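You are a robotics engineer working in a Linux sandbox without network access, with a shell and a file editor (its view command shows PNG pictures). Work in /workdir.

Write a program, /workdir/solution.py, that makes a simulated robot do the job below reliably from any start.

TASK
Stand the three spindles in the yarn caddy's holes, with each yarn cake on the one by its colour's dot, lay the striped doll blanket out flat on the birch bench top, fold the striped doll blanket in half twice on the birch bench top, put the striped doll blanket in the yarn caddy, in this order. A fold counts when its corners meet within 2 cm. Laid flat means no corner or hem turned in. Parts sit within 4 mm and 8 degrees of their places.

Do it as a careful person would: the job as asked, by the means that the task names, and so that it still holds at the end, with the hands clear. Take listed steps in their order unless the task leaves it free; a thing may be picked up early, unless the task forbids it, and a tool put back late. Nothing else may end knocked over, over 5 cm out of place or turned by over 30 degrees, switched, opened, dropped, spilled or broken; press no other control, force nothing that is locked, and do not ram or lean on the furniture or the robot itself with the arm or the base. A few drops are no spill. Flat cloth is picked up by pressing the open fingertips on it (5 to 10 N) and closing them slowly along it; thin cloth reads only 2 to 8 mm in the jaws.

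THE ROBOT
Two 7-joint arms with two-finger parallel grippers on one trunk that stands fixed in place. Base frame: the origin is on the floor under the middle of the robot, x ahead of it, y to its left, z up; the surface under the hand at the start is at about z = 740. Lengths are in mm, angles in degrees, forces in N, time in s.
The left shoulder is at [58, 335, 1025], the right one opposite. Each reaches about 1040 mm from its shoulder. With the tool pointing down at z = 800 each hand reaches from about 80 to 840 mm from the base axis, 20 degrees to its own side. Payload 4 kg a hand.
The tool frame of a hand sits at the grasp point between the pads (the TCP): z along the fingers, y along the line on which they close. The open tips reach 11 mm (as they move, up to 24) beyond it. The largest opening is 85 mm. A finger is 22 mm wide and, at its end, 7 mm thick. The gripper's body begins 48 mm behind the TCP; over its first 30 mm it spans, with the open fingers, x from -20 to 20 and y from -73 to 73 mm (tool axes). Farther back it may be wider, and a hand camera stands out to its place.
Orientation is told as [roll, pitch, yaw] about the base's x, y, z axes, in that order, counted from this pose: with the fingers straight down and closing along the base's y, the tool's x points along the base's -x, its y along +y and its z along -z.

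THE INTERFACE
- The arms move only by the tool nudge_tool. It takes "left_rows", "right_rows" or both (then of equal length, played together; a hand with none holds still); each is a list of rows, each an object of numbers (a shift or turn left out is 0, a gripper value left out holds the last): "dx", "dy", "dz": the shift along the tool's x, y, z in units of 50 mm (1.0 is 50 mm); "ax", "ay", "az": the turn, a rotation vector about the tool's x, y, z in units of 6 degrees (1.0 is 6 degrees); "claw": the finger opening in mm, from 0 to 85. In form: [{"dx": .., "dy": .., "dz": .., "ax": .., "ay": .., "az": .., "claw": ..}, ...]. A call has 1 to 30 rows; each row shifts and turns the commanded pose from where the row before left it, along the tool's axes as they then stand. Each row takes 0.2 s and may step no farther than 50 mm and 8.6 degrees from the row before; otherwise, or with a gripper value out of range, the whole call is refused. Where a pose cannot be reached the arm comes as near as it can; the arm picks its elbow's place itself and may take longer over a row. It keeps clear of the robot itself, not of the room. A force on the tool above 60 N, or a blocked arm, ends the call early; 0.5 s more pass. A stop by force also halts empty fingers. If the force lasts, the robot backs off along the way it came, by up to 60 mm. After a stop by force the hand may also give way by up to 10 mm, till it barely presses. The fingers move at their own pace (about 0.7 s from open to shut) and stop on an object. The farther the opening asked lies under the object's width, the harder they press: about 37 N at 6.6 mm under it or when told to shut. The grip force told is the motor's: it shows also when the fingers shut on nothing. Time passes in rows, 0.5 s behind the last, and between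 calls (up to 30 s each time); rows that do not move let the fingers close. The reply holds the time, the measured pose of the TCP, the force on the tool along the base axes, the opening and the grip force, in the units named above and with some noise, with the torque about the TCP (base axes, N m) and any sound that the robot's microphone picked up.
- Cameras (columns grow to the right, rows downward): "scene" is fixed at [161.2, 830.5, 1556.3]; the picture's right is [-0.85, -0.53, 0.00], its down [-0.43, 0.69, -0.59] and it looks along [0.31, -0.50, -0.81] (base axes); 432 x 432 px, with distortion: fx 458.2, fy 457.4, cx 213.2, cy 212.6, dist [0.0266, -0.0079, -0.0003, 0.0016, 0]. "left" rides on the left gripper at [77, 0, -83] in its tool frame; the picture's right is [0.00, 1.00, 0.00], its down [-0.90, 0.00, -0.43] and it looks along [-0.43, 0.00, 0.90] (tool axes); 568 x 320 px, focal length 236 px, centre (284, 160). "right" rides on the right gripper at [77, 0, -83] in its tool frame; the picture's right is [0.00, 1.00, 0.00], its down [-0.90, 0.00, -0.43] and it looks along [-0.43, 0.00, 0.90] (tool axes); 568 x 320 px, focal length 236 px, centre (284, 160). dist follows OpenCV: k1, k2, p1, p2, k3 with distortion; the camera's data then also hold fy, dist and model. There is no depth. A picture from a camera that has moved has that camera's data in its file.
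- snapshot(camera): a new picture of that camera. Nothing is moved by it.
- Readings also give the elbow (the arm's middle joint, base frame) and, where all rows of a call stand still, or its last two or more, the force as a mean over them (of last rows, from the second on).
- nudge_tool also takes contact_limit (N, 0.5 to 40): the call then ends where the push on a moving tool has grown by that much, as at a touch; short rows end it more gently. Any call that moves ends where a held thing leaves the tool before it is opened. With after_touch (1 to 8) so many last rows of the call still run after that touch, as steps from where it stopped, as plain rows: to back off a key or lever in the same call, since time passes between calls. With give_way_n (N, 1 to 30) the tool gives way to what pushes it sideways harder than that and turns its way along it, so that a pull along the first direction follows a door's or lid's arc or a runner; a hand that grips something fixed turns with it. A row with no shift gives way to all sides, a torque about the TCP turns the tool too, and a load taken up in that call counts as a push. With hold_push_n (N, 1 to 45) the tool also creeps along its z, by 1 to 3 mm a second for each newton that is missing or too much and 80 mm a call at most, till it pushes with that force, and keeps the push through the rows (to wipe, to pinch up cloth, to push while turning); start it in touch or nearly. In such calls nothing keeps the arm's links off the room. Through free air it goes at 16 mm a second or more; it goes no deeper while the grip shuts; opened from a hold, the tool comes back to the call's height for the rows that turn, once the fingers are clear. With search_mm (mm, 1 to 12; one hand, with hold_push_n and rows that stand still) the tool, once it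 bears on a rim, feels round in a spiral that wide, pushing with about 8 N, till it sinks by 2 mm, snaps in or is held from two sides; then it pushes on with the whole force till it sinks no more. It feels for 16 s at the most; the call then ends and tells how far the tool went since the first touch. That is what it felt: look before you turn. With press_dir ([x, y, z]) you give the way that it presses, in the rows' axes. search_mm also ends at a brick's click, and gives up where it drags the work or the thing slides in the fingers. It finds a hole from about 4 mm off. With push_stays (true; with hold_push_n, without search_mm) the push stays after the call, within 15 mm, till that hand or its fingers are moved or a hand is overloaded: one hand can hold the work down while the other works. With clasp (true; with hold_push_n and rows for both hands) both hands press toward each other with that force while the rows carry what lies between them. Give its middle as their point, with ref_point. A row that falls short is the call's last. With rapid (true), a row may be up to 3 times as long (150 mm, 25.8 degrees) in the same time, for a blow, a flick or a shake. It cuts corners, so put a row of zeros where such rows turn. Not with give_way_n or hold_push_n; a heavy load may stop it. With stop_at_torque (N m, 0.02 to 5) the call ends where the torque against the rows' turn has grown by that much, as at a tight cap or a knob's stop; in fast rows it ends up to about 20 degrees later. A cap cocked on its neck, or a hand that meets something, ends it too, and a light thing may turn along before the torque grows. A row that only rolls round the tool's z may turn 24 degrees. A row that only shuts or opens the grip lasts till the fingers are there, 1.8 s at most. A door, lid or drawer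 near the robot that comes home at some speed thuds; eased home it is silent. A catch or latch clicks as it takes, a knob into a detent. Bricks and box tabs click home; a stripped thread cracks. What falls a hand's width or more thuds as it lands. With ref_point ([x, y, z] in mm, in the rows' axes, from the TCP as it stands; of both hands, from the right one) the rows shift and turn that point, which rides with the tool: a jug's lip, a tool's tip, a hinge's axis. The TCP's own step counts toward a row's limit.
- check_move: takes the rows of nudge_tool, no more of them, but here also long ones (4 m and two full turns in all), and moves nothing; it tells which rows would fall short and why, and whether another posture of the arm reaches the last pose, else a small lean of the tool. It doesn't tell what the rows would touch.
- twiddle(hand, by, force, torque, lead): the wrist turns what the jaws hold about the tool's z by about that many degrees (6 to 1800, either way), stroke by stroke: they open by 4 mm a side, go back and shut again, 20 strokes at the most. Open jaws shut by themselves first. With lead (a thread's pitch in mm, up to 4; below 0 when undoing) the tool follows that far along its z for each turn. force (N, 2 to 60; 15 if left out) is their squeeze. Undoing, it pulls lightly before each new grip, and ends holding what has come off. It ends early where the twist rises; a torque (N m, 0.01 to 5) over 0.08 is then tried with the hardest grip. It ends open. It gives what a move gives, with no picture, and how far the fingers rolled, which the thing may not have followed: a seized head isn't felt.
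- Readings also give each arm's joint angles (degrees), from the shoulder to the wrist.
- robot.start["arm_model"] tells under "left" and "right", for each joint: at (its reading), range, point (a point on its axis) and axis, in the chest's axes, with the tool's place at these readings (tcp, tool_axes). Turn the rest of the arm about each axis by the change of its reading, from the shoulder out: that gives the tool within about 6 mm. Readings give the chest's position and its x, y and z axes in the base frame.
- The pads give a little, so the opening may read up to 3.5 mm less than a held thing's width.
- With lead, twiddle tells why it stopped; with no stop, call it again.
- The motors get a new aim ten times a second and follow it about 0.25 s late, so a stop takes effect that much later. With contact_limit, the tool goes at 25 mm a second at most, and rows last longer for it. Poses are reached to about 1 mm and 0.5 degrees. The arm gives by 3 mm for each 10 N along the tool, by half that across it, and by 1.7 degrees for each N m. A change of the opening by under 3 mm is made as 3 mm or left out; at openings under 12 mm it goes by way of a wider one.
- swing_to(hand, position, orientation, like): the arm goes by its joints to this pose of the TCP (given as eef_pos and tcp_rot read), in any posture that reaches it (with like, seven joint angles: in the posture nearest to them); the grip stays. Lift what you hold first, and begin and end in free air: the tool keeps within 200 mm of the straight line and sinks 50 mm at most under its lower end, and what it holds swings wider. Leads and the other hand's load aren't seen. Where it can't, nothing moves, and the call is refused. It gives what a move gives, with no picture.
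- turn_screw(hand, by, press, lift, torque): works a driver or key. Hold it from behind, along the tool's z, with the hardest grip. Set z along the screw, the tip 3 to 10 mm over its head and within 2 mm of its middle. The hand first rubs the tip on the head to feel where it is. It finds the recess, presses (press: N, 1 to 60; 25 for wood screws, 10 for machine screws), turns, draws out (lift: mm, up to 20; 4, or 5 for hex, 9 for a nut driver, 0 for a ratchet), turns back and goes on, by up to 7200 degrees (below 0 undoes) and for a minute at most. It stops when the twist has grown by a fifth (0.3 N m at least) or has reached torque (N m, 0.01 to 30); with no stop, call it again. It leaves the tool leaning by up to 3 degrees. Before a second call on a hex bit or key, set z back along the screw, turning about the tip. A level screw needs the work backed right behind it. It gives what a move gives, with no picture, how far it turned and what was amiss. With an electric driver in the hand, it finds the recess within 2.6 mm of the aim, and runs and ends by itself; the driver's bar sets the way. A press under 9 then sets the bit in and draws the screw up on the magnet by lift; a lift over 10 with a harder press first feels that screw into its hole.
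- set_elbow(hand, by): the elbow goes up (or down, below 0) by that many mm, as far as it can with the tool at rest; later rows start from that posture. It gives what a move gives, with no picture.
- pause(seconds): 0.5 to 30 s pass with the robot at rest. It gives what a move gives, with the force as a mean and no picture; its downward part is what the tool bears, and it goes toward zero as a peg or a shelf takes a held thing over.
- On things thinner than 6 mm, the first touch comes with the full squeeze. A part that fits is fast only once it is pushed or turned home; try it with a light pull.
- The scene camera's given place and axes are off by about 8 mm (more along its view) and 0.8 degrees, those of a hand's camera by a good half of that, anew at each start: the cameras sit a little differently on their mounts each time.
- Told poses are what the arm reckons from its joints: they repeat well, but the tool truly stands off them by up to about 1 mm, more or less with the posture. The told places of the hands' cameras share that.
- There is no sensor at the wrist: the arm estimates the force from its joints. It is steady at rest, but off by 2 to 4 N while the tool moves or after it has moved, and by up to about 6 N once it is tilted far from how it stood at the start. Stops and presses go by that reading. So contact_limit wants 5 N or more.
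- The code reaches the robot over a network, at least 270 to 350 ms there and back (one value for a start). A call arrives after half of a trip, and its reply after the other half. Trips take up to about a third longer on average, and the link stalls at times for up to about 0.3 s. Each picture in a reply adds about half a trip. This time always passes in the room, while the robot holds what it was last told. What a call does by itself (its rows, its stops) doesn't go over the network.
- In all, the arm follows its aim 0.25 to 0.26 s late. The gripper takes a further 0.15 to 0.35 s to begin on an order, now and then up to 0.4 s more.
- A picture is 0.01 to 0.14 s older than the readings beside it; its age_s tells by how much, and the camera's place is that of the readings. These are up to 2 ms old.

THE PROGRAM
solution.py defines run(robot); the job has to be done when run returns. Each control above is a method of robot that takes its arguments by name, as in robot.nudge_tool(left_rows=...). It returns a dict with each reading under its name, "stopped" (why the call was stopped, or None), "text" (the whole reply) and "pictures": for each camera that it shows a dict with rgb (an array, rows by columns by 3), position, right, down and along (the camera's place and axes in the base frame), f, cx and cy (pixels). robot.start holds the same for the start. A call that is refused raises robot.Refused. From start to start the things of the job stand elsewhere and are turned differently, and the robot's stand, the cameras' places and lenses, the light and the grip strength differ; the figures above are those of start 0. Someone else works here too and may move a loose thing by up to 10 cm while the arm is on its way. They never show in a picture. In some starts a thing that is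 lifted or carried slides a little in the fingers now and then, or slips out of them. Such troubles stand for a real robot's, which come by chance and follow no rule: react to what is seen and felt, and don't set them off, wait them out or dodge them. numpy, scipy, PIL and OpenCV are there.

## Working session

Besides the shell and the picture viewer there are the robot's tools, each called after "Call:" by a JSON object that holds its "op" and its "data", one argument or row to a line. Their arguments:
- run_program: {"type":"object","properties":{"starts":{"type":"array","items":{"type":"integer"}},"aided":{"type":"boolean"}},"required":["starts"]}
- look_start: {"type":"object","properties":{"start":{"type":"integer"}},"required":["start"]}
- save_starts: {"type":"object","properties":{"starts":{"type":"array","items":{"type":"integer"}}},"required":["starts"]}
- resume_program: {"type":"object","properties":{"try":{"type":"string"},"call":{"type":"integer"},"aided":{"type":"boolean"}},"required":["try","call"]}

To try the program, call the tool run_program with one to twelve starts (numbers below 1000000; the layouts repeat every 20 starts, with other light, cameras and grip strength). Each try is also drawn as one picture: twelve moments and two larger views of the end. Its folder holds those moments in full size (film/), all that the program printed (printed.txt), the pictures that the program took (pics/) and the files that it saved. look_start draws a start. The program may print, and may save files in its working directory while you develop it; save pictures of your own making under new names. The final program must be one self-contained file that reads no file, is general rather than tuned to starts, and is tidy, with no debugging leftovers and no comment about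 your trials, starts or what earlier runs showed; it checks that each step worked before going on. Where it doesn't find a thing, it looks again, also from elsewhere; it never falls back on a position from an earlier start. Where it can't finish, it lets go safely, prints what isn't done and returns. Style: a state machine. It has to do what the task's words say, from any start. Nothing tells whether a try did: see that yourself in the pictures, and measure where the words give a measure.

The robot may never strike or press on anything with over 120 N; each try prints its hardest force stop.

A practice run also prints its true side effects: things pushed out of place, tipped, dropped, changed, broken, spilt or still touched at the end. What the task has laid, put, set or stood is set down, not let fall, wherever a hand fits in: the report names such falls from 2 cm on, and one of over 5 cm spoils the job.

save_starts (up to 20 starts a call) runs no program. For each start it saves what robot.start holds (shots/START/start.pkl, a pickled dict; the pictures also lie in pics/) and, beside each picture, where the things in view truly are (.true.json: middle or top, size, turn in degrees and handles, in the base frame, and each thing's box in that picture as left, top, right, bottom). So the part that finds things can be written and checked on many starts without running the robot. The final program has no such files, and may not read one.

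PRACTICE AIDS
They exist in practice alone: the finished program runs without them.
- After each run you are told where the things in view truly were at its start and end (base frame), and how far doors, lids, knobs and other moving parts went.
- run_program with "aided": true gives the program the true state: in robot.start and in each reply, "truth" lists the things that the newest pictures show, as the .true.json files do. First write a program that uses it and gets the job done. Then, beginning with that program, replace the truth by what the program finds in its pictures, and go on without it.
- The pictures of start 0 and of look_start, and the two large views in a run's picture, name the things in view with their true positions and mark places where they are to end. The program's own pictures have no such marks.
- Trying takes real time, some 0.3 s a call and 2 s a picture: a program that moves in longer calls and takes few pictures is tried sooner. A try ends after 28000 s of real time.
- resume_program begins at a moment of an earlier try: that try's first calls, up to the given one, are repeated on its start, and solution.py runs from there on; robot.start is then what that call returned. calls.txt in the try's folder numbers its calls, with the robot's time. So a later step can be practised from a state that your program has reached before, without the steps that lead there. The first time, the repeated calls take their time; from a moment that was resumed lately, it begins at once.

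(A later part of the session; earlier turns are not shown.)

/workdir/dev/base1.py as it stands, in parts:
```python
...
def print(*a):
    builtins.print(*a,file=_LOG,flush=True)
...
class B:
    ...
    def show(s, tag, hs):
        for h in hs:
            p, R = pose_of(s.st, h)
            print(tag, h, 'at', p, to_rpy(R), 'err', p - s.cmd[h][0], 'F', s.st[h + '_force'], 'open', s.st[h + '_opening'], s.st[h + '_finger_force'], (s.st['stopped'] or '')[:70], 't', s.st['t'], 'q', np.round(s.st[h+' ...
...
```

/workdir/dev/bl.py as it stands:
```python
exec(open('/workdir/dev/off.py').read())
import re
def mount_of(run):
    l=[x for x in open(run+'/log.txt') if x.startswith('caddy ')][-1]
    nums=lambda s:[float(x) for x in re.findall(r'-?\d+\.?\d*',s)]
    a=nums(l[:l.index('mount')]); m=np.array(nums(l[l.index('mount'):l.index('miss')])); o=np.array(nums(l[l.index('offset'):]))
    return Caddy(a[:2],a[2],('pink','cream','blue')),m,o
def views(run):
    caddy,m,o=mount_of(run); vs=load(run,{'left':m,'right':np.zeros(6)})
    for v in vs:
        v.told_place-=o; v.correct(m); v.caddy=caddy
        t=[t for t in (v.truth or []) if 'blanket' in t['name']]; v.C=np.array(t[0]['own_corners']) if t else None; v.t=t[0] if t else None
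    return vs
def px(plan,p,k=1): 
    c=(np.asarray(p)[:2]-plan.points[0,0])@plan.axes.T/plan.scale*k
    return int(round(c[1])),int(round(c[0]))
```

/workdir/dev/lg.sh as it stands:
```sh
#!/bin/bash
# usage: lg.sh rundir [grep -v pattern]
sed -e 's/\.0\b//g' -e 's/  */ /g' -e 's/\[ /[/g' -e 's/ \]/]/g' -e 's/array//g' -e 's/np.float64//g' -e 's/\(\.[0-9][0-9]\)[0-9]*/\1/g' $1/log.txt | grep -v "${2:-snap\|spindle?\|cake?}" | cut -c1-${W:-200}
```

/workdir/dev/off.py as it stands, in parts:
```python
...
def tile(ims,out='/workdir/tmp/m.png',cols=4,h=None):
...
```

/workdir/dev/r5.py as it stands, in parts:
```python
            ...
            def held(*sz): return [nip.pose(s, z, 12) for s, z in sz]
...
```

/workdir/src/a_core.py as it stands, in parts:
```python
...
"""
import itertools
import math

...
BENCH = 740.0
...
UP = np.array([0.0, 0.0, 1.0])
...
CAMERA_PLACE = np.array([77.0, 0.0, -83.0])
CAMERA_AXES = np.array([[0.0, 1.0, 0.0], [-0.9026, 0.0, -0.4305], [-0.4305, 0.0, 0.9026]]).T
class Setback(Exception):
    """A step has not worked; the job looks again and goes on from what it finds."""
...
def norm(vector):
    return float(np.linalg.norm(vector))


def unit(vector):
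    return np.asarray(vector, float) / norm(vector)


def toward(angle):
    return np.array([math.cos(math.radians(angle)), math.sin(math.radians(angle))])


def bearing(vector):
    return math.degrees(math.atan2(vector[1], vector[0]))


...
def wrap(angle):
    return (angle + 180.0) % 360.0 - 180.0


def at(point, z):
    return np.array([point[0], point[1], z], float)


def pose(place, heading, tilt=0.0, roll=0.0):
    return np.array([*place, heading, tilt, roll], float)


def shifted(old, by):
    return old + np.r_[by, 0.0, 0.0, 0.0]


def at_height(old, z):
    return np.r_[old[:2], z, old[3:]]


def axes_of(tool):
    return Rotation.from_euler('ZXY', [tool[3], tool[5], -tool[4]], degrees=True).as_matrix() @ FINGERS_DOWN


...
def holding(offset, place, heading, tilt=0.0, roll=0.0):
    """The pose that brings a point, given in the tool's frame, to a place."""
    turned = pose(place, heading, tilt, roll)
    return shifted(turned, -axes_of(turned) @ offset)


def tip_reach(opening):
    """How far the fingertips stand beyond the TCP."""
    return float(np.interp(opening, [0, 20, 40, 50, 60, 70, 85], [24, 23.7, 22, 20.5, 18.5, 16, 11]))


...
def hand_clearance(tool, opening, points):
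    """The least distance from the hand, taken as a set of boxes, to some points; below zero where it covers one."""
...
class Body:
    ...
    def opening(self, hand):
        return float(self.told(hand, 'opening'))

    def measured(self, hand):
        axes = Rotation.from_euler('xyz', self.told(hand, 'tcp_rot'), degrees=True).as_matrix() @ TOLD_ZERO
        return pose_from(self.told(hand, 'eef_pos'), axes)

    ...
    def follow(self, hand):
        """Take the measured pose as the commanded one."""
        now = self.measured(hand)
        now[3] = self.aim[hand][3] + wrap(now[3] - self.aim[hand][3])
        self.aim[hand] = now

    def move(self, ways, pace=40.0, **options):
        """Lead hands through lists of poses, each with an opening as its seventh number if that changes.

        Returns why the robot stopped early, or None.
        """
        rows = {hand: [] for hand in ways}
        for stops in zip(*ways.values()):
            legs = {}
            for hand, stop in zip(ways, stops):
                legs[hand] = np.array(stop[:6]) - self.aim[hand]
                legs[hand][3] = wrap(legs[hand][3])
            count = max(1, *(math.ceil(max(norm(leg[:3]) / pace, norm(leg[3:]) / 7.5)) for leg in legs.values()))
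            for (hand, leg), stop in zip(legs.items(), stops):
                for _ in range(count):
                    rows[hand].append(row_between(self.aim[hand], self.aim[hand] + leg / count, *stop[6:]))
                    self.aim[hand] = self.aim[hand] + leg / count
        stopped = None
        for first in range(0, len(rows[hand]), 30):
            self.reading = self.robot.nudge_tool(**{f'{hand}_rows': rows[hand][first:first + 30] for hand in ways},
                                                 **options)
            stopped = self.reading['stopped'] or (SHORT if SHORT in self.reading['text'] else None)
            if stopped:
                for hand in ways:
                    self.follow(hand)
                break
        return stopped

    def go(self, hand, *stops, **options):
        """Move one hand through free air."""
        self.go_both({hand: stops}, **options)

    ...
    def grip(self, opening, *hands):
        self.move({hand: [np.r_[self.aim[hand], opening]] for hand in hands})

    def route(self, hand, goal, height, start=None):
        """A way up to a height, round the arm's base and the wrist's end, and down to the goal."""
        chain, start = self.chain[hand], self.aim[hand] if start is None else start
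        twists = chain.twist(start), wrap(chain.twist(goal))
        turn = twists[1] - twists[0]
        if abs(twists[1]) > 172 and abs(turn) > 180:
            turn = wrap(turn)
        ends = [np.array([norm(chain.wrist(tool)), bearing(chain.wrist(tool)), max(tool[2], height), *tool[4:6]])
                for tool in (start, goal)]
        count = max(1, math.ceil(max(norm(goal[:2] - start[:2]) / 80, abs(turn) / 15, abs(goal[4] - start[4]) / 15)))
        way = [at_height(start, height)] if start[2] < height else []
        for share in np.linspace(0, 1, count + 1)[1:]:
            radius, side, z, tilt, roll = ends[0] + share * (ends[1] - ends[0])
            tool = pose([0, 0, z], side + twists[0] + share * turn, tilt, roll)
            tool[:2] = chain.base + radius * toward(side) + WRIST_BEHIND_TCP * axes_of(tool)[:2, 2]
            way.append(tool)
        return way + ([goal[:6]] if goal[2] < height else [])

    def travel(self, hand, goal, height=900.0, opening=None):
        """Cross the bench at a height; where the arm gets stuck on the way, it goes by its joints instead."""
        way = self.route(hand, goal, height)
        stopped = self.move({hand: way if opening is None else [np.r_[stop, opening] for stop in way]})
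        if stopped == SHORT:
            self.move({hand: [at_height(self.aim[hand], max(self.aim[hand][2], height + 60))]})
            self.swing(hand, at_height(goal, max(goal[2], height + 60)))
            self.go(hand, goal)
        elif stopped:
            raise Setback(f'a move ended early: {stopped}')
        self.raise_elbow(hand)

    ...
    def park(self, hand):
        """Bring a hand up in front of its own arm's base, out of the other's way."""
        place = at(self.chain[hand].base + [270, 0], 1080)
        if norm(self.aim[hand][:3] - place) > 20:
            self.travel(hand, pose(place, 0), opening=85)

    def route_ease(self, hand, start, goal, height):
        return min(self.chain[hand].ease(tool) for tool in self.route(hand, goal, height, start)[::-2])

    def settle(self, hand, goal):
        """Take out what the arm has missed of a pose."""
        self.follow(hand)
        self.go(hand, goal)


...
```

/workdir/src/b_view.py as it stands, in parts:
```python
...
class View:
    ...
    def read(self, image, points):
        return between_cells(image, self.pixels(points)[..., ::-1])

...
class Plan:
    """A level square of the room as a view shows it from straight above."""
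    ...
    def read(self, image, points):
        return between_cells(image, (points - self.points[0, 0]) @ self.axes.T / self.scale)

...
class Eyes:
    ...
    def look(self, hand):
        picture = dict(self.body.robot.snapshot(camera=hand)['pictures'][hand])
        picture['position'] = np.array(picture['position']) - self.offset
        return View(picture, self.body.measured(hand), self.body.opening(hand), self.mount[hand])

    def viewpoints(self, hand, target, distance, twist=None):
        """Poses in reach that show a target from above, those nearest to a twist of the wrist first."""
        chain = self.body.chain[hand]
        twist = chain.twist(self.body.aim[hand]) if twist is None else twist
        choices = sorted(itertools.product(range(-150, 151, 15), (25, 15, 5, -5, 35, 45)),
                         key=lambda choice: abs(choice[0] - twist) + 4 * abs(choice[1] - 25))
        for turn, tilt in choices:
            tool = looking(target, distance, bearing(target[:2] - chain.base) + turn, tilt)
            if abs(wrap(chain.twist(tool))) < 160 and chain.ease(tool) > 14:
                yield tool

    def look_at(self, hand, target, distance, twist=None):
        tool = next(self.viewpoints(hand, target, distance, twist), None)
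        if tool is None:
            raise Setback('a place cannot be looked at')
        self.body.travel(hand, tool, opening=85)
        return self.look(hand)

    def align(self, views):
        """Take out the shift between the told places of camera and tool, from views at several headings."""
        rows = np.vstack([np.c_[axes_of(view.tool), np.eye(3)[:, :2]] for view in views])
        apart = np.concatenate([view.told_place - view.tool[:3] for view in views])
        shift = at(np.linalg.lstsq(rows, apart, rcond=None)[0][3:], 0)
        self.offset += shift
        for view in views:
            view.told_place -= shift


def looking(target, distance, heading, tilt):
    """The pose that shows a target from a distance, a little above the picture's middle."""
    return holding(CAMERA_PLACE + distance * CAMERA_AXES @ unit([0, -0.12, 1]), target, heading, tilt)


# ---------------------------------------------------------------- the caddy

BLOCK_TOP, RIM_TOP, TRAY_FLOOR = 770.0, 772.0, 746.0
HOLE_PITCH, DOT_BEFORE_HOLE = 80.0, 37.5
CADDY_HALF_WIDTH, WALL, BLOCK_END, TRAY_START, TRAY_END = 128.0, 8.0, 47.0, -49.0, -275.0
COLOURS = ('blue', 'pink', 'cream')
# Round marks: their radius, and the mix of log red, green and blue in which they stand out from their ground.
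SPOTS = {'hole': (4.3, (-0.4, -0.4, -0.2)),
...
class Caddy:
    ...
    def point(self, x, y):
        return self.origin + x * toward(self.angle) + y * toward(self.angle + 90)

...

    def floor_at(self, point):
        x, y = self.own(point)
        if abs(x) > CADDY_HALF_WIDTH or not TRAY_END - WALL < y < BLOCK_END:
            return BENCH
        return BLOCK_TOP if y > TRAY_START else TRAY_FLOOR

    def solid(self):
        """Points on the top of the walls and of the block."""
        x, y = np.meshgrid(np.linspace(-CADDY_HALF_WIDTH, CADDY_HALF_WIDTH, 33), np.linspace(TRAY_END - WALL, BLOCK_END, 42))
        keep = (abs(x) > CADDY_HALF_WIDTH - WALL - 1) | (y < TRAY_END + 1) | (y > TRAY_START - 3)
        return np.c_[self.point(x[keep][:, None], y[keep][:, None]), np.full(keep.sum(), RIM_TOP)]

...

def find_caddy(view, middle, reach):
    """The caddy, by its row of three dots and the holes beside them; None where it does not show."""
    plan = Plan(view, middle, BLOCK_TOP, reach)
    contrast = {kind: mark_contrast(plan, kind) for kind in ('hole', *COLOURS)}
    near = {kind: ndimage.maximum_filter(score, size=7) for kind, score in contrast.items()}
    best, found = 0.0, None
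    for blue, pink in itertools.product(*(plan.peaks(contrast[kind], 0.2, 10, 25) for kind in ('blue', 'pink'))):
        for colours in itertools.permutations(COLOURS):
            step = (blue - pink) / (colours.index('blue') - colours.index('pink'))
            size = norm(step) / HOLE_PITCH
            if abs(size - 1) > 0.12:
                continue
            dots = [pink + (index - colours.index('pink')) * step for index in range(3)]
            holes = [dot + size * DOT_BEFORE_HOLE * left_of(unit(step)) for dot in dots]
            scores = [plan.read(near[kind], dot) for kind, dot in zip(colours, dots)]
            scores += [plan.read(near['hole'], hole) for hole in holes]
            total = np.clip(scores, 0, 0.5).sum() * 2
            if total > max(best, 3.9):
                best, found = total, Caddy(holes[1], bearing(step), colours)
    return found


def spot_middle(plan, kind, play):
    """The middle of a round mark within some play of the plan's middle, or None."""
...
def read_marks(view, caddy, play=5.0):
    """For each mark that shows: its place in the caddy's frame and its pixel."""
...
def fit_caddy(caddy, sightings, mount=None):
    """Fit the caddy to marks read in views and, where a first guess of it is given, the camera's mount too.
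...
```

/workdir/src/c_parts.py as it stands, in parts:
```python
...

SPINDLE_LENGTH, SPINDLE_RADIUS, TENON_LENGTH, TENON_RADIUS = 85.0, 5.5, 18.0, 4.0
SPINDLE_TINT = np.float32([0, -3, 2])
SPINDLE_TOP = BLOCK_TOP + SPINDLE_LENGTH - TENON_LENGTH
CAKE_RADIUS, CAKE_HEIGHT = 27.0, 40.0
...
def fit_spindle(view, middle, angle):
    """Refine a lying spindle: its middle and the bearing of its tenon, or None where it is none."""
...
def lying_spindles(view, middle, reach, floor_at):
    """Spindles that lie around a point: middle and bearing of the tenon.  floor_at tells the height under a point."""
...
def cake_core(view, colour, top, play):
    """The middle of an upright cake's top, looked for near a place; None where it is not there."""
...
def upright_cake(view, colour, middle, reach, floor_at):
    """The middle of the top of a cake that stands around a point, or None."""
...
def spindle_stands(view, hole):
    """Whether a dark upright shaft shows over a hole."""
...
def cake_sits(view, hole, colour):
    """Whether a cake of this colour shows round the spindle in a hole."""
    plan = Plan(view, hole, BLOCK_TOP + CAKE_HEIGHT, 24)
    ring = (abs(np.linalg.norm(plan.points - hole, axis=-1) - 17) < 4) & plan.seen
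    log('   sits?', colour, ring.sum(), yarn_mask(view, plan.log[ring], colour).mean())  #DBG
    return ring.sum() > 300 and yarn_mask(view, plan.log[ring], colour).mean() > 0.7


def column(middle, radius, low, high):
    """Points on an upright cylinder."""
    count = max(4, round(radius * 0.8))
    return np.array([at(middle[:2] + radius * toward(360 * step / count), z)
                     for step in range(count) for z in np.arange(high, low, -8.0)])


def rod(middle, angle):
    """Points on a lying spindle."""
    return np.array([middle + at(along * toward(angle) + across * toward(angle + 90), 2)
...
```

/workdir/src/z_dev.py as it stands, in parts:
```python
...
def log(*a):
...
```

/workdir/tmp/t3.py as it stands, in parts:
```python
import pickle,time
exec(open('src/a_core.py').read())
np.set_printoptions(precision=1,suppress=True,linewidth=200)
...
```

View /workdir/tmp/m.png

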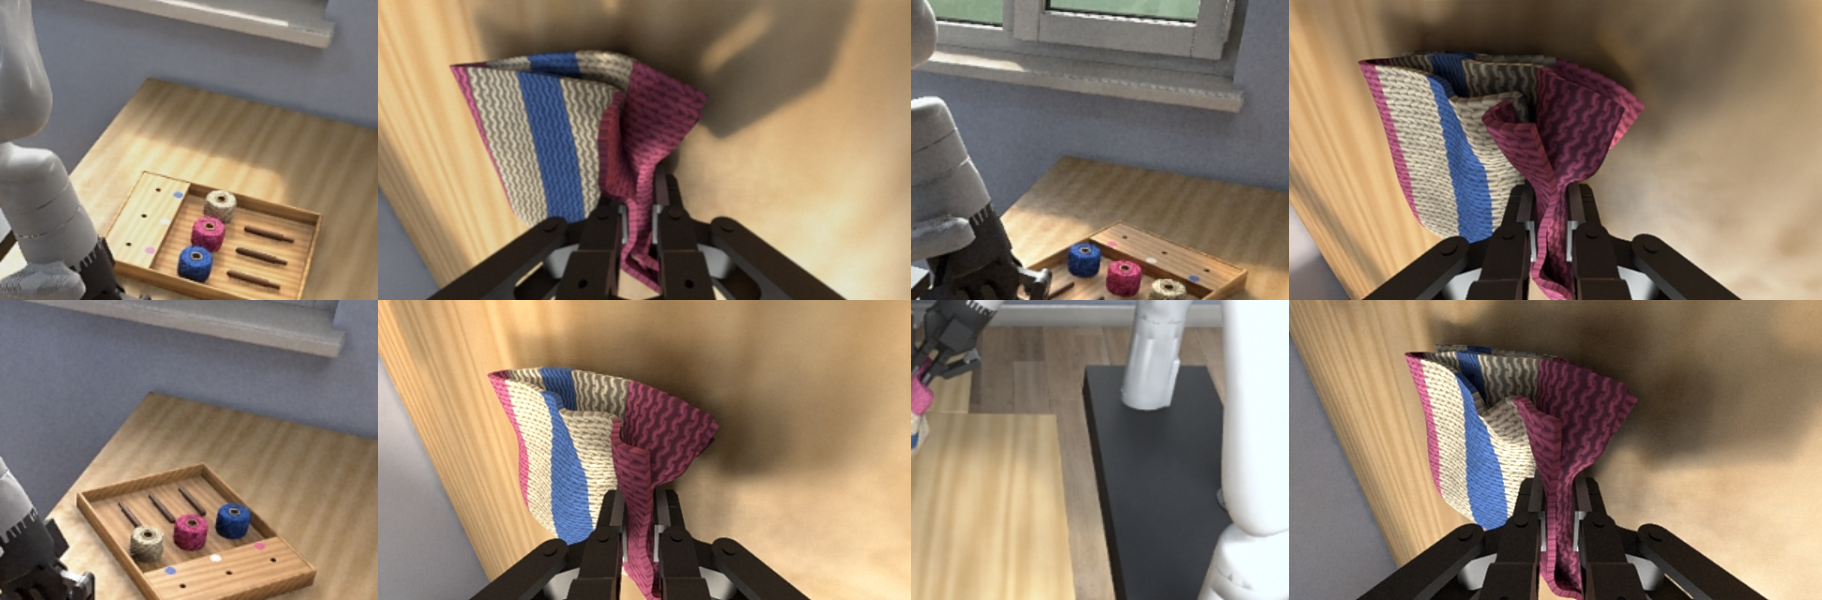

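```bash
cd /workdir; W=150 dev/lg.sh runs/021_start17 'spindle?\|cake?\|TRUTH\|stands?' | sed -n '14,46p' | cut -c1-120; python3 - <<'E'
exec(open('/workdir/dev/bl.py').read())
vs=views('runs/021_start17')
print([(i,v.n,round(v.opening)) for i,v in enumerate(vs)])
idx=[7,8,9,10,11,12]+[i for i,v in enumerate(vs) if 45<v.opening<60][:2]
tile([vs[i].rgb for i in idx],cols=3,h=260)
E
```

```text
STATE inspect
 #12 nudge l [476. 607.4 1026.4 -93.8 24.7 -0.1] F [-0.6 -0.2 -0.7] o 85.3 0 q [-67 57 -75 54 31 105 104] t28/57 
 #13 snap left
 track 6 moved 0.9 miss 0.11
inspect [(([442.2, 454.2, 751.5]), 249.71), (([385.7, 474.2, 751.5]), 250.19), (([498.2, 433.7, 751.5]), 249.76)] {'pink
STATE pick_spindle
plan spindle [498.2 433.7 751.5] hole 2 heading 330 score 31.65 ease 39.35 17.69 room 10.63
 #14 nudge l [495.9 426.2 851.8 69.8 -10.1 -0.1] F [0.1 0.4 -0.2] o 85.3 0 q [-37 39 -29 96 12 55 -65] t37/82 
 #15 snap left
 #16 nudge l [506.5 459.2 816.9 70.1 -9.9 -0.1] F [0. -0.8 -1.] o 34.3 0 q [-38 45 -28 93 14 53 -63] t40/88 
 #17 nudge l [506.4 458.5 777.7 70.1 -10. 0.] F [0.6 0.2 -1.2] o 34.3 0 q [-37 48 -26 95 16 48 -63] t42/94 
 #18 nudge l [507.2 458.8 772.2 70.1 -9.9 0.] F [0.3 -0.1 -0.6] o 34.3 0 q [-37 49 -26 95 16 47 -63] t43/97 
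 #19 nudge l [507.2 458.8 772.3 70.1 -9.9 -0.1] F [0.4 -0.2 -0.7] o 11.7 25 q [-37 49 -26 95 16 47 -63] t44/102 
 #20 nudge l [506.1 458.8 822.5 70.2 -9.9 -0.1] F [0.1 -0.8 -1.7] o 11.7 24 q [-38 44 -27 93 13 53 -62] t46/106 
 #21 snap left
STATE stand_spindle
 #22 nudge l [519.7 660.4 909.2 -29.9 80.2 0.2] F [-0.5 -1.4 -2.] o 11.7 25 q [-103 107 -99 89 38 50 70] t53/130 
 #23 set_e l [519.8 660.5 909.4 -30. 80.1 0.2] F [-0.2 -3.7 -2.] o 11.7 24 q [-80 62 -20 90 -67 72 146] t58/147 
 #24 snap left
 #25 nudge l [571.5 631.5 845.7 -30. 80.1 0.2] F [-0.8 -1.9 -1.7] o 11.7 25 q [-74 70 -20 88 -71 66 152] t61/159 
 #26 nudge l [570.4 631.1 843.1 -30. 80.1 0.2] F [-0.9 -2.5 -0.7] o 11.7 24 q [-74 70 -20 88 -71 66 153] t62/162 
 #27 snap left
 #28 nudge l [570.3 631. 841.1 -30.3 80.4 -0.] F [-1.5 -3.7 -0.8] o 11.7 25 q [-74 71 -20 88 -71 67 153] t64/173 stopped
 #29 nudge l [570.7 630.4 822.4 -30.2 80.8 -0.2] F [-0.5 -1.7 0.2] o 11.7 24 q [-74 74 -20 86 -71 67 154] t68/191 stoppe
1, 0]
right_opening: 85.3
right_finger_force: 0.1
right_joint angles: [32, -7, 28.3, 106, 3.4, 80.2, 35.8]
right_elbow: [22.9, -361, 1442.9]
left joints allow a turn about the tool's z of: [110, -330]
the left tool went since the first touch: [0, -0.6, -18.7]
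chest position: [0.1, -0, 1024.7]
chest axes: [[1, 0, 0], [0, 1, 0], [0, 0, 1]]
[(0, 3, 85), (1, 5, 85), (2, 7, 85), (3, 9, 85), (4, 11, 85), (5, 13, 85), (6, 15, 85), (7, 21, 12), (8, 24, 12), (9, 27, 12), (10, 30, 12), (11, 33, 85), (12, 35, 85), (13, 37, 85), (14, 43, 12), (15, 46, 12), (16, 49, 12), (17, 51, 12), (18, 54, 85), (19, 56, 85), (20, 58, 85), (21, 64, 12), (22, 67, 12), (23, 70, 12), (24, 72, 12), (25, 75, 85), (26, 77, 85), (27, 79, 85), (28, 84, 54), (29, 88, 54), (30, 93, 85), (31, 95, 85), (32, 97, 85), (33, 102, 54), (34, 106, 54), (35, 111, 85), (36, 113, 85), (37, 115, 85), (38, 120, 54), (39, 124, 54), (40, 129, 85)]
```

View /workdir/tmp/m.png

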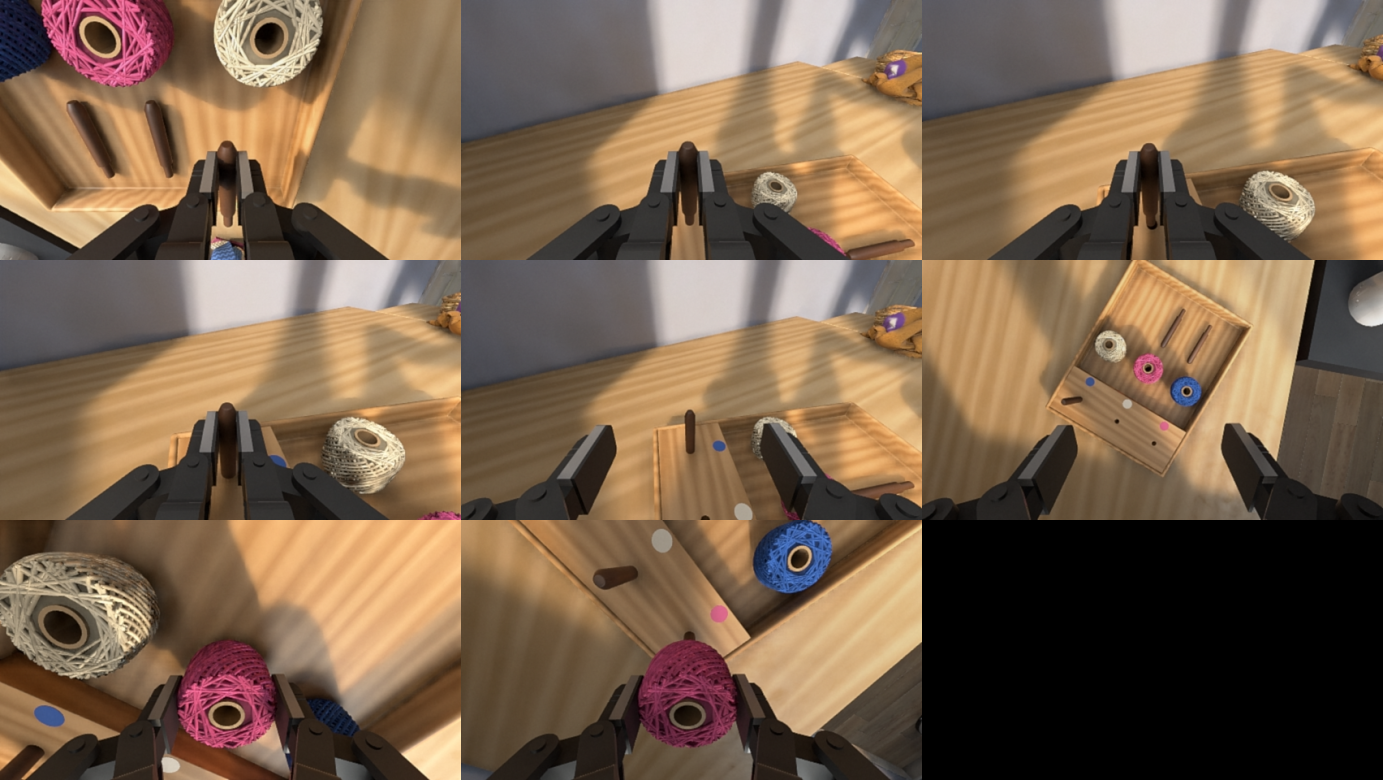

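```bash
cd /workdir; grep -h -B1 -A0 "went since\|seat " runs/021_start17/log.txt runs/020_start17/log.txt runs/021_start3/log.txt | grep -v "^--\|chest\|joints allow" | cut -c1-250 | sed 's/  */ /g; s/q \[.*\] t/t/' | head -30; ls shots | tr '\n' ' '; ls shots/0 shots/0/pics
```

```text
the left tool went since the first touch: [0.0, -0.6, -18.7]
stopped in row 5 (left hand): it sank and bears again, or is held from two sides; the commanded pose is now the measured one
 seat [ -0.4 -0.3 0.6 -360.2 0.8 -0.2]
 #50 nudge l [497.4 660.6 821.1 -39.9 80.1 0.2] F [-1.1 -1.9 -1.4] o 11.7 24 t112/320 
 seat [ -0.6 -0.5 -0.7 -359.9 0.1 0.2]
 #71 nudge l [422.8 688.4 821.7 -40. 80.3 -0.1] F [-0.9 -1.9 -0.9] o 11.7 25 t154/420 
 seat [ 0. -0.1 -0.1 -360. 0.3 -0.1]
 #90 nudge l [439.2 675. 805.3 -59.9 0.1 0.3] F [ 0. -0.2 1.2] o 54.1 25 t190/536 
 seat [ 0.7 -0.3 0.3 -359.9 0.1 0.3]
 #108 nudge l [513.6 648.2 804.9 -30.2 0. 0.1] F [0.7 1.6 1.6] o 53.6 25 t224/636 
 seat [ -0.1 0.3 -0.1 -360.2 0. 0.1]
 #126 nudge l [588.9 621. 804.9 -45.3 0. -0.2] F [-0.2 1. -0.6] o 53.6 24 t257/716 
 seat [ 0.1 0.5 -0.1 -360.3 0. -0.2]
 #29 nudge l [364.4 337.5 822.3 -90.4 79.7 -0.2] F [5.9 7.1 2.6] o 11.6 21 t59/157 
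 seat [ 0.5 0.2 0.5 -360.4 -0.3 -0.2]
 #51 nudge l [327. 453.5 821.2 130.4 79.8 -0. ] F [ 4.9 0.3 -3.8] o 11.6 20 t105/297 
 seat [-0.7 0.2 -0.6 0.4 -0.2 -0. ]
0 1 10 11 12 13 14 15 16 17 18 19 2 3 4 5 6 7 8 9 shots/0:
pics
start.pkl

shots/0/pics:
000_left.json
000_left.png
000_left.true.json
000_right.json
000_right.png
000_right.true.json
000_scene.json
000_scene.png
000_scene.true.json
```

```bash
cd /workdir; cp -r src tmp/src_old1; python3 - <<'E'
p='src/a_core.py'; s=open(p).read()
s=s.replace("max(norm(leg[:3]) / pace, norm(leg[3:]) / 7.5)","max(norm(leg[:3]) / pace, abs(leg[3:]).sum() / 8.4)")
s=s.replace("def travel(self, hand, goal, height=900.0, opening=None):","def travel(self, hand, goal, height=900.0, opening=None, pace=40.0):")
s=s.replace("[np.r_[stop, opening] for stop in way]})","[np.r_[stop, opening] for stop in way]}, pace)")
s=s.replace('''    def settle(self, hand, goal):''','''    def rise(self, hand, by):
        self.move({hand: [shifted(self.aim[hand], by * UP)]})

    def settle(self, hand, goal):''')
open(p,'w').write(s)

p='src/b_view.py'; s=open(p).read()
a=s.index("    def viewpoints("); b=s.index("    def align(")
s=s[:a]+'''    def look_at(self, hand, target, distance, twist=None, loaded=False):
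        """A view of a target from above, with the wrist as near to a twist as it gets.  A loaded hand stays shut."""
        chain = self.body.chain[hand]
        twist = chain.twist(self.body.aim[hand]) if twist is None else twist
        choices = sorted(itertools.product(range(-150, 151, 15), (25, 15, 5, -5, 35, 45)),
                         key=lambda choice: abs(choice[0] - twist) + 4 * abs(choice[1] - 25))
        sight = CAMERA_PLACE + distance * CAMERA_AXES @ unit([0, -0.35 if loaded else -0.12, 1])
        for turn, tilt in choices:
            tool = holding(sight, target, bearing(target[:2] - chain.base) + turn, tilt)
            if abs(wrap(chain.twist(tool))) < 160 and chain.ease(tool) > 14:
                self.body.travel(hand, tool, opening=None if loaded else 85)
                return self.look(hand)
        raise Setback('a place cannot be looked at')

'''+s[b:]
a=s.index("def looking("); b=s.index("# ---------------------------------------------------------------- the caddy")
s=s[:a]+s[b:]
s=s.replace('''def find_caddy(view, middle, reach):
    """The caddy, by its row of three dots and the holes beside them; None where it does not show."""''','''def find_caddy(view, middle, reach, order=None):
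    """The caddy, by its row of three dots and the holes beside them; None where it does not show.

    Once the order of the dots' colours is known, the holes need not show.
    """''')
s=s.replace("for colours in itertools.permutations(COLOURS):","for colours in [order] if order else itertools.permutations(COLOURS):")
s=s.replace("scores += [plan.read(near['hole'], hole) for hole in holes]","scores += scores if order else [plan.read(near['hole'], hole) for hole in holes]")
s=s.replace("CADDY_HALF_WIDTH, WALL, BLOCK_END, TRAY_START, TRAY_END = 128.0, 8.0, 47.0, -49.0, -275.0\n","CADDY_HALF_WIDTH, WALL, BLOCK_END, TRAY_START, TRAY_END = 128.0, 8.0, 47.0, -49.0, -275.0\nTRAY_MIDDLE = (TRAY_START + TRAY_END) / 2\n")
s=s.replace('''    def floor_at(self, point):
        x, y = self.own(point)
        if abs(x) > CADDY_HALF_WIDTH or not TRAY_END - WALL < y < BLOCK_END:
            return BENCH
        return BLOCK_TOP if y > TRAY_START else TRAY_FLOOR
''','''    def beyond(self, points):
        """How far points lie outside the caddy's outline."""
        x, y = self.own(points).T
        return np.max([abs(x) - CADDY_HALF_WIDTH, y - BLOCK_END, TRAY_END - WALL - y], axis=0)

    def in_tray(self, points):
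        return (self.beyond(points) < -WALL / 2) & (self.own(points)[..., 1] < TRAY_START + WALL / 2)

    def floor_at(self, point):
        if self.beyond(point) > 0:
            return BENCH
        return BLOCK_TOP if self.own(point)[1] > TRAY_START else TRAY_FLOOR
''')
open(p,'w').write(s)
p='src/c_parts.py'; s=open(p).read()
s=s.replace("85.0, 5.5, 18.0, 4.0","85.0, 5.5, 19.0, 4.0")
open(p,'w').write(s)
E
cat > src/d_caddy.py <<'E'
# ---------------------------------------------------------------- setting up the caddy

HAND = 'left'
CADDY_SEARCH = ((450, 500), (450, 250), (600, 700), (300, 700), (650, 400), (450, 0))
PART_SEARCH = ((0, -150), (0, 40), (170, -120), (-170, -120), (0, -330))
SPINDLE_TILT, SPINDLE_OPENING = 10.0, 34.0
CAKE_OPENING = 74.0


class Load:
    """A part in the hand: where it was taken, how wide the fingers stood round it, and a point of it in the tool's frame."""

    def __init__(self, caddy, grasp, opening, point):
        self.caddy, self.grasp, self.opening, self.point = caddy, grasp, opening, point

    def way_back(self, caddy):
        """The pose that it was taken in, moved along with the caddy if it came from there."""
        if self.caddy.beyond(self.grasp) > 0:
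            return self.grasp
        place = at(caddy.point(*self.caddy.own(self.grasp)), self.grasp[2])
        return pose(place, self.grasp[3] + caddy.angle - self.caddy.angle, self.grasp[4])


class CaddyWork:
    """The states that stand the spindles in their holes and put the cakes on them."""

    def __init__(self, body, eyes):
        self.body, self.eyes = body, eyes
        self.caddy = None
        self.spindle_in = [False] * 3
        self.cake_on = [False] * 3
        self.spindles, self.cakes = [], {}
        self.load = self.cake_plan = None
        self.setbacks = 0

    def undone(self):
        return [step for step, done in (('stand the spindles in the holes', self.spindle_in),
                                        ('put each cake on its spindle', self.cake_on)) if not all(done)]

    def start(self):
        self.body.park('right')
        return self.inspect if self.caddy and self.setbacks % 3 < 2 else self.find

    def let_go(self):
        """Set a part that is still held back down where it came from."""
        body, load, self.load = self.body, self.load, None
        self.setbacks += 1
        body.rise(HAND, max(20, 915 - body.aim[HAND][2]))
        if load and body.opening(HAND) > 5:
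            grasp = load.way_back(self.caddy)
            body.travel(HAND, shifted(grasp, 45 * UP), 915)
            body.move({HAND: [grasp]}, pace=5, contact_limit=8)
            body.grip(load.opening, HAND)
            body.rise(HAND, 80)

    # ---- looking

    def find(self):
        """Find the caddy and, on its marks, how the camera sits."""
        order = self.caddy.colours if self.caddy else None
        for middle in CADDY_SEARCH:
            view = self.eyes.look_at(HAND, at(middle, BLOCK_TOP), 430)
            caddy = find_caddy(view, middle, 380, order)
            if caddy:
                break
        else:
            raise Setback('the caddy does not show')
        sightings, aside = [], 20 * (self.setbacks % 2)
        for twist, distance in ((135, 200), (70, 250), (-70, 200), (-135, 250)):
            view = self.eyes.look_at(HAND, at(caddy.point(0, -18), BLOCK_TOP), distance + aside, twist + aside)
            seen = find_caddy(view, caddy.origin, 160, order)
            if seen:
                sightings.append((view, read_marks(view, seen)))
        if sum(len(marks) >= (3 if order else 4) for _, marks in sightings) < 3:
            raise Setback("the caddy's marks do not show well")
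        self.eyes.align([view for view, _ in sightings])
        caddy, mount, miss = fit_caddy(caddy, sightings, np.zeros(6))
        log('caddy', caddy.origin, round(caddy.angle, 1), 'mount', mount, 'miss %.2f' % miss, 'offset', self.eyes.offset)  #DBG
        if miss > 0.6:
            raise Setback('the views of the caddy disagree')
        self.caddy, self.eyes.mount[HAND] = caddy, mount
        return self.inspect

    def track(self, view):
        """Follow the caddy, should it have been moved.  Returns whether its marks show."""
        for afresh in (False, True):
            guess = find_caddy(view, self.caddy.origin, 240, self.caddy.colours) if afresh else self.caddy
            marks = read_marks(view, guess) if guess else []
            if len(marks) < 3:
                continue
            caddy, _, miss = fit_caddy(guess, [(view, marks)])
            moved = max(norm(caddy.hole(index) - self.caddy.hole(index)) for index in range(3))
            log('   track', afresh, len(marks), 'moved %.1f miss %.2f' % (moved, miss))  #DBG
            if miss < 1.5:
                self.caddy = caddy if moved > 3 else self.caddy
                return True
        log('   track FAILED')  #DBG
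        return False

    def stands_still(self, goal):
        """Look, on the loaded hand's way to a pose, whether the caddy stands where it did."""
        before, twist = self.caddy, wrap(self.body.chain[HAND].twist(goal))
        for distance, turn in ((310, 0), (400, 60), (400, 120)):
            view = self.eyes.look_at(HAND, at(before.point(0, -25), BLOCK_TOP), distance,
                                     twist - math.copysign(turn, twist), loaded=True)
            if self.track(view):
                return self.caddy is before
        raise Setback('the caddy does not show')

    def inspect(self):
        """See what is in place, find the loose parts and choose what comes next."""
        view = self.eyes.look_at(HAND, at(self.caddy.point(0, -125), TRAY_FLOOR), 390)
        if not self.track(view):
            return self.find
        for index, colour in enumerate(self.caddy.colours):
            hole = self.caddy.hole(index)
            self.cake_on[index] = self.spindle_in[index] and cake_sits(view, hole, colour)
            bare = spot_middle(Plan(view, hole, BLOCK_TOP, 19, 0.5), 'hole', 3) is not None
            log('   hole', index, 'memory', self.spindle_in[index], 'bare', bare, 'stands', spindle_stands(view, hole), 'cake', self.cake_on[index])  #DBG
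            self.spindle_in[index] = (self.cake_on[index] or spindle_stands(view, hole)
                                      or self.spindle_in[index] and not bare)
        if all(self.cake_on):
            return None
        for count, own in enumerate(PART_SEARCH):
            middle = self.caddy.point(*own)
            if count:
                view = self.eyes.look_at(HAND, at(middle, TRAY_FLOOR), 360, (-90, 90)[(count + self.setbacks) % 2])
            self.find_parts(view, middle)
            if self.cakes if all(self.spindle_in) else self.spindles:
                return self.pick_cake if all(self.spindle_in) else self.pick_spindle
        raise Setback('a spindle or cake does not show')

    def find_parts(self, view, middle):
        floor_at = self.caddy.floor_at
        self.spindles = [] if all(self.spindle_in) else lying_spindles(view, middle, 260, floor_at)
        tops = {colour: upright_cake(view, colour, middle, 260, floor_at)
                for colour, done in zip(self.caddy.colours, self.cake_on) if not done}
        self.cakes = {colour: top for colour, top in tops.items() if top is not None}
        log('parts', len(self.spindles), list(self.cakes))  #DBG

    def obstacles(self, without=None):
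        """Points on the caddy and on the things in and around it, but for the thing at one place."""
        things = [(top, column(top, CAKE_RADIUS, top[2] - CAKE_HEIGHT, top[2])) for top in self.cakes.values()]
        things += [(middle, rod(middle, angle)) for middle, angle in self.spindles]
        for index in range(3):
            hole = self.caddy.hole(index)
            if self.spindle_in[index]:
                things.append((hole, column(hole, SPINDLE_RADIUS, BLOCK_TOP, SPINDLE_TOP)))
            if self.cake_on[index]:
                things.append((hole, column(hole, CAKE_RADIUS, BLOCK_TOP, BLOCK_TOP + CAKE_HEIGHT)))
        kept = [points for place, points in things if without is None or norm(place[:2] - without[:2]) > 6]
        return np.vstack([self.caddy.solid(), *kept])

    def seat(self, goal):
        """Lower what is held until it bears; where that is on a rim, feel round for the way in."""
        body = self.body
        bears = body.move({HAND: [shifted(goal, -5 * UP)]}, pace=2, contact_limit=8)
        if bears and body.measured(HAND)[2] > goal[2] + 2:
            body.feel_in(HAND, -UP)
        log('   seat', bears and bears[:60], (body.measured(HAND) - goal)[:3])  #DBG
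        if not bears or body.measured(HAND)[2] > goal[2] + 8:
            raise Setback('a part does not go home')

    # ---- spindles

    @staticmethod
    def spindle_grasp(middle, angle):
        """The pose that takes a lying spindle near its head, and the place of its tenon's end in the tool's frame."""
        axis = at(toward(angle), 0)
        lowest = np.array([11.0, 0.0, tip_reach(2 * SPINDLE_RADIUS)])
        tool = holding(lowest, middle - 34 * axis - (SPINDLE_RADIUS - 0.6) * UP, angle + 180, -SPINDLE_TILT)
        return tool, (middle + SPINDLE_LENGTH / 2 * axis - tool[:3]) @ axes_of(tool)

    def choose_spindle(self):
        """The lying spindle that leaves the arm and the hand the most room."""
        choices = []
        for middle, angle in self.spindles:
            grasp, _ = self.spindle_grasp(middle, angle)
            room = hand_clearance(grasp, SPINDLE_OPENING, self.obstacles(middle))
            ease = self.body.chain[HAND].ease(grasp)
            if room > 1 and ease > 1:
                choices.append((min(room, 8) + ease / 4, middle, angle))
        if not choices:
            raise Setback('no spindle can be taken')
        return max(choices, key=lambda choice: choice[0])[1:]

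    def choose_hole(self, end):
        """The next hole, in the order that leaves the most room for all of them, and the heading to come with."""
        chain, points = self.body.chain[HAND], self.obstacles()
        empty = [index for index in range(3) if not self.spindle_in[index]]
        shafts = {index: column(self.caddy.hole(index), SPINDLE_RADIUS, BLOCK_TOP, SPINDLE_TOP) for index in empty}
        ways = []
        for index, heading in itertools.product(empty, range(0, 360, 10)):
            seat = holding(end, at(self.caddy.hole(index), BLOCK_TOP - TENON_LENGTH), heading, 90 - SPINDLE_TILT)
            room = hand_clearance(seat, SPINDLE_OPENING, points)
            ease = min(chain.ease(seat), chain.ease(at_height(seat, 915))) if room > 3 else 0
            if ease > 3:
                beside = {other: hand_clearance(seat, SPINDLE_OPENING, shafts[other]) for other in empty}
                ways.append((index, heading, min(ease, 22) - abs(wrap(chain.twist(seat))) / 60, room, beside))

        def best(index, earlier):
            rooms = [min([room, *(beside[other] for other in earlier)]) for *_, room, beside in ways]
            return max([(way[2] + min(room, 12), way[1]) for way, room in zip(ways, rooms)
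                        if way[0] == index and room > 3], default=(-99, None))

        def worth(order):
            scores = [best(index, order[:count])[0] for count, index in enumerate(order)]
            return min(scores) + sum(scores) / 10

        order = max(itertools.permutations(empty), key=worth)
        log('   holes', order, [best(index, order[:count]) for count, index in enumerate(order)])  #DBG
        heading = best(order[0], ())[1]
        if heading is None:
            raise Setback('no hole can be reached with a spindle')
        return order[0], heading

    def pick_spindle(self):
        body = self.body
        middle, angle = self.choose_spindle()
        grasp, _ = self.spindle_grasp(middle, angle)
        body.travel(HAND, shifted(grasp, at(35 * toward(angle), 80)), opening=85)
        fit = fit_spindle(self.eyes.look(HAND), middle, angle)
        if fit is None or abs(wrap(fit[1] - angle)) > 10:
            raise Setback('the spindle is not where it was seen')
        grasp, end = self.spindle_grasp(*fit)
        self.spindles = [spindle for spindle in self.spindles if spindle[0] is not middle]
        self.take(Load(self.caddy, grasp, SPINDLE_OPENING, end), 0, 2 * SPINDLE_RADIUS)
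        return self.stand_spindle

    def take(self, load, squeeze, width):
        """Go down round a part, shut the fingers to an opening, lift it, and see that something that wide is held."""
        body = self.body
        body.go(HAND, np.r_[shifted(load.grasp, 42 * UP), load.opening])
        body.go(HAND, shifted(load.grasp, 5 * UP), contact_limit=12)
        body.settle(HAND, load.grasp)
        body.grip(squeeze, HAND)
        self.load = load
        body.go(HAND, shifted(load.grasp, 50 * UP))
        if abs(body.opening(HAND) - width + 0.5) > 3:
            raise Setback('the fingers do not hold the part')

    def stand_spindle(self):
        body, end = self.body, self.load.point
        index, heading = self.choose_hole(end)

        def over_hole(height):
            return holding(end, at(self.caddy.hole(index), BLOCK_TOP + height), heading, 90 - SPINDLE_TILT)

        if not self.stands_still(over_hole(0)):
            return self.stand_spindle
        body.travel(HAND, over_hole(78), 915)
        body.go(HAND, over_hole(14))
        body.settle(HAND, over_hole(10))
        self.eyes.look(HAND)  #DBG
        self.seat(over_hole(-TENON_LENGTH))
        body.grip(SPINDLE_OPENING, HAND)
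        self.load = None
        body.go(HAND, over_hole(20), np.r_[shifted(over_hole(50), at(-70 * toward(heading), 0)), 85])
        self.spindle_in[index] = spindle_stands(self.eyes.look(HAND), self.caddy.hole(index))
        return self.inspect

    # ---- cakes

    def ways_to_hold(self, top, tilt):
        """Headings at which the hand fits round a cake with its top at a place: their worth, twist and heading."""
        chain, points = self.body.chain[HAND], self.obstacles(top)
        for heading in range(0, 360, 15):
            tool = pose(top - 5 * UP, heading, tilt)
            room = hand_clearance(tool, CAKE_OPENING, points)
            ease = min(chain.ease(tool), chain.ease(at_height(tool, 910))) if room > 2 else 0
            if ease > 3:
                yield min(ease, 16) + 2 * min(room, 8), wrap(chain.twist(tool)), heading

    def choose_cake(self):
        """The next cake's hole, and the tilt and heading to take it with that leave the most room at both ends."""
        twist = self.body.chain[HAND].twist(self.body.aim[HAND])
        for index, colour in enumerate(self.caddy.colours):
            plans, goal = [], at(self.caddy.hole(index), BLOCK_TOP + CAKE_HEIGHT)
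            for tilt in (0, -12, 12, -24) if colour in self.cakes else ():
                for take, put in itertools.product(self.ways_to_hold(self.cakes[colour], tilt), self.ways_to_hold(goal, tilt)):
                    turns = abs(take[1] - twist) / 40 + abs(put[1] - take[1]) / 15
                    plans.append((take[0] + put[0] - turns - abs(tilt) / 2, tilt, take[2]))
                if plans and max(plans)[0] > 54:
                    break
            if plans:
                log('   cake plan', index, max(plans))  #DBG
                return index, *max(plans)[1:]
        raise Setback('no cake can be taken')

    def pick_cake(self):
        index, tilt, heading = self.choose_cake()
        colour = self.caddy.colours[index]
        top = self.cakes.pop(colour)
        self.body.travel(HAND, pose(top + at(-35 * toward(heading), 75), heading, tilt), opening=85)
        top = cake_core(self.eyes.look(HAND), colour, top, 8)
        if top is None:
            raise Setback('the cake is not where it was seen')
        grasp = pose(top - 5 * UP, heading, tilt)
        self.take(Load(self.caddy, grasp, CAKE_OPENING, 5 * UP @ axes_of(grasp)), 40, 2 * CAKE_RADIUS)
        return functools.partial(self.thread_cake, index)

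    def thread_cake(self, index):
        body, load = self.body, self.load
        tilt, twist = load.grasp[4], wrap(body.chain[HAND].twist(load.grasp))
        ways = list(self.ways_to_hold(at(self.caddy.hole(index), BLOCK_TOP + CAKE_HEIGHT), tilt))
        if not ways:
            raise Setback('the spindle cannot be reached with a cake')
        heading = max(ways, key=lambda way: way[0] - abs(way[1] - twist) / 15)[2]

        def over_hole(bottom):
            return holding(load.point, at(self.caddy.hole(index), bottom + CAKE_HEIGHT), heading, tilt)

        if not self.stands_still(over_hole(BLOCK_TOP)):
            return functools.partial(self.thread_cake, index)
        body.travel(HAND, over_hole(SPINDLE_TOP + 14))
        body.settle(HAND, over_hole(SPINDLE_TOP + 10))
        self.eyes.look(HAND)  #DBG
        self.seat(over_hole(BLOCK_TOP))
        body.grip(CAKE_OPENING, HAND)
        self.load = None
        body.go(HAND, over_hole(SPINDLE_TOP))
        return self.inspect


E
python3 - <<'E'
p='/workdir/src/d_caddy.py'; s=open(p).read()
s=s.replace("self.load = self.cake_plan = None","self.load = None"); open(p,'w').write(s)
p='/workdir/src/a_core.py'; s=open(p).read()
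s=s.replace("import itertools\n","import functools\nimport itertools\n")
s=s.replace('''    def settle(self, hand, goal):''','''    def feel_in(self, hand, direction):
        """Press what is held on a rim and feel round till it sinks."""
        press = (direction @ axes_of(self.aim[hand])).tolist()
        self.reading = self.robot.nudge_tool(**{f'{hand}_rows': [{}] * 5}, hold_push_n=10, search_mm=5, press_dir=press)
        self.follow(hand)

    def settle(self, hand, goal):''')
a=s.index("    def route_ease("); b=s.index("    def rise(")
s=s[:a]+s[b:]
s=s.replace("def route(self, hand, goal, height, start=None):","def route(self, hand, goal, height):").replace("chain, start = self.chain[hand], self.aim[hand] if start is None else start","chain, start = self.chain[hand], self.aim[hand]")
open(p,'w').write(s)
E
python3 - <<'E'
import json
print(json.load(open('/workdir/shots/0/pics/000_scene.true.json')))
E
```

```text
{'time_s': 0.0, 'things': [{'name': 'caddy spindle', 'centre': [491.0, 494.0, 752.0], 'size': [11.0, 11.0, 85.0], 'yaw': 91.0, 'tilt': 90, 'foot_top_z': [746.0, 757.0], 'box': [149, 251, 186, 273]}, {'name': 'yarn cake', 'centre': [397.0, 552.0, 766.0], 'size': [54.0, 51.0, 40.0], 'yaw': -89.0, 'tilt': 0, 'foot_top_z': [746.0, 786.0], 'box': [174, 287, 204, 320]}, {'name': 'caddy spindle', 'centre': [490.0, 554.0, 752.0], 'size': [11.0, 11.0, 85.0], 'yaw': 91.0, 'tilt': 90, 'foot_top_z': [746.0, 757.0], 'box': [134, 273, 169, 296]}, {'name': 'yarn cake', 'centre': [395.0, 632.0, 766.0], 'size': [54.0, 51.0, 40.0], 'yaw': -89.0, 'tilt': 0, 'foot_top_z': [746.0, 786.0], 'box': [149, 322, 181, 357]}, {'name': 'caddy spindle', 'centre': [489.0, 614.0, 752.0], 'size': [11.0, 11.0, 85.0], 'yaw': 91.0, 'tilt': 90, 'foot_top_z': [746.0, 757.0], 'box': [112, 297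, 150, 321]}, {'name': 'yarn cake', 'centre': [398.0, 472.0, 766.0], 'size': [54.0, 51.0, 40.0], 'yaw': -89.0, 'tilt': 0, 'foot_top_z': [746.0, 786.0], 'box': [198, 256, 225, 288]}, {'name': 'striped doll blanket', 'centre': [447.0, 171.0, 765.0], 'corners': [[353.0, 84.0, 749.0], [394.0, 24.0, 744.0], [507.0, 199.0, 743.0], [466.0, 267.0, 776.0]], 'top_z': 812.0, 'own_corners': [[462.0, 152.0, 743.0], [462.0, 260.0, 743.0], [402.0, 236.0, 758.0], [377.0, 44.0, 743.0]], 'lies_open': 0.26, 'box': [226, 139, 316, 194]}, {'name': 'birch bench top', 'top': [635.0, 455.0, 740.0], 'size': [1230.0, 780.0], 'yaw': -90.0}, {'name': 'yarn caddy', 'top': [446.0, 553.0, 746.0], 'size': [240.0, 226.0], 'yaw': 91.0}, {'name': 'yarn caddy', 'centre': [402.0, 552.0, 756.0], 'size': [256.0, 330.0, 32.0], 'yaw': 91.0, 'tilt': 0, 'foot_top_z': [740.0, 772.0], 'box': [74, 232, 297, 417]}, {'name': 'orange jumper', 'centre': [663.0, -137.0, 769.0], 'corners': [[593.0, -64.0, 750.0], [561.0, -205.0, 742.0], [767.0, -147.0, 745.0], [696.0, -52.0, 770.0]], 'top_z': 846.0, 'own_corners': [[769.0, -144.0, 744.0], [565.0, -207.0, 743.0], [609.0, -148.0, 743.0], [660.0, -86.0, 743.0]], 'lies_open': 0.17, 'neck': [694.0, -191.0, 741.0], 'box': [221, 43, 291, 95]}]}
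```

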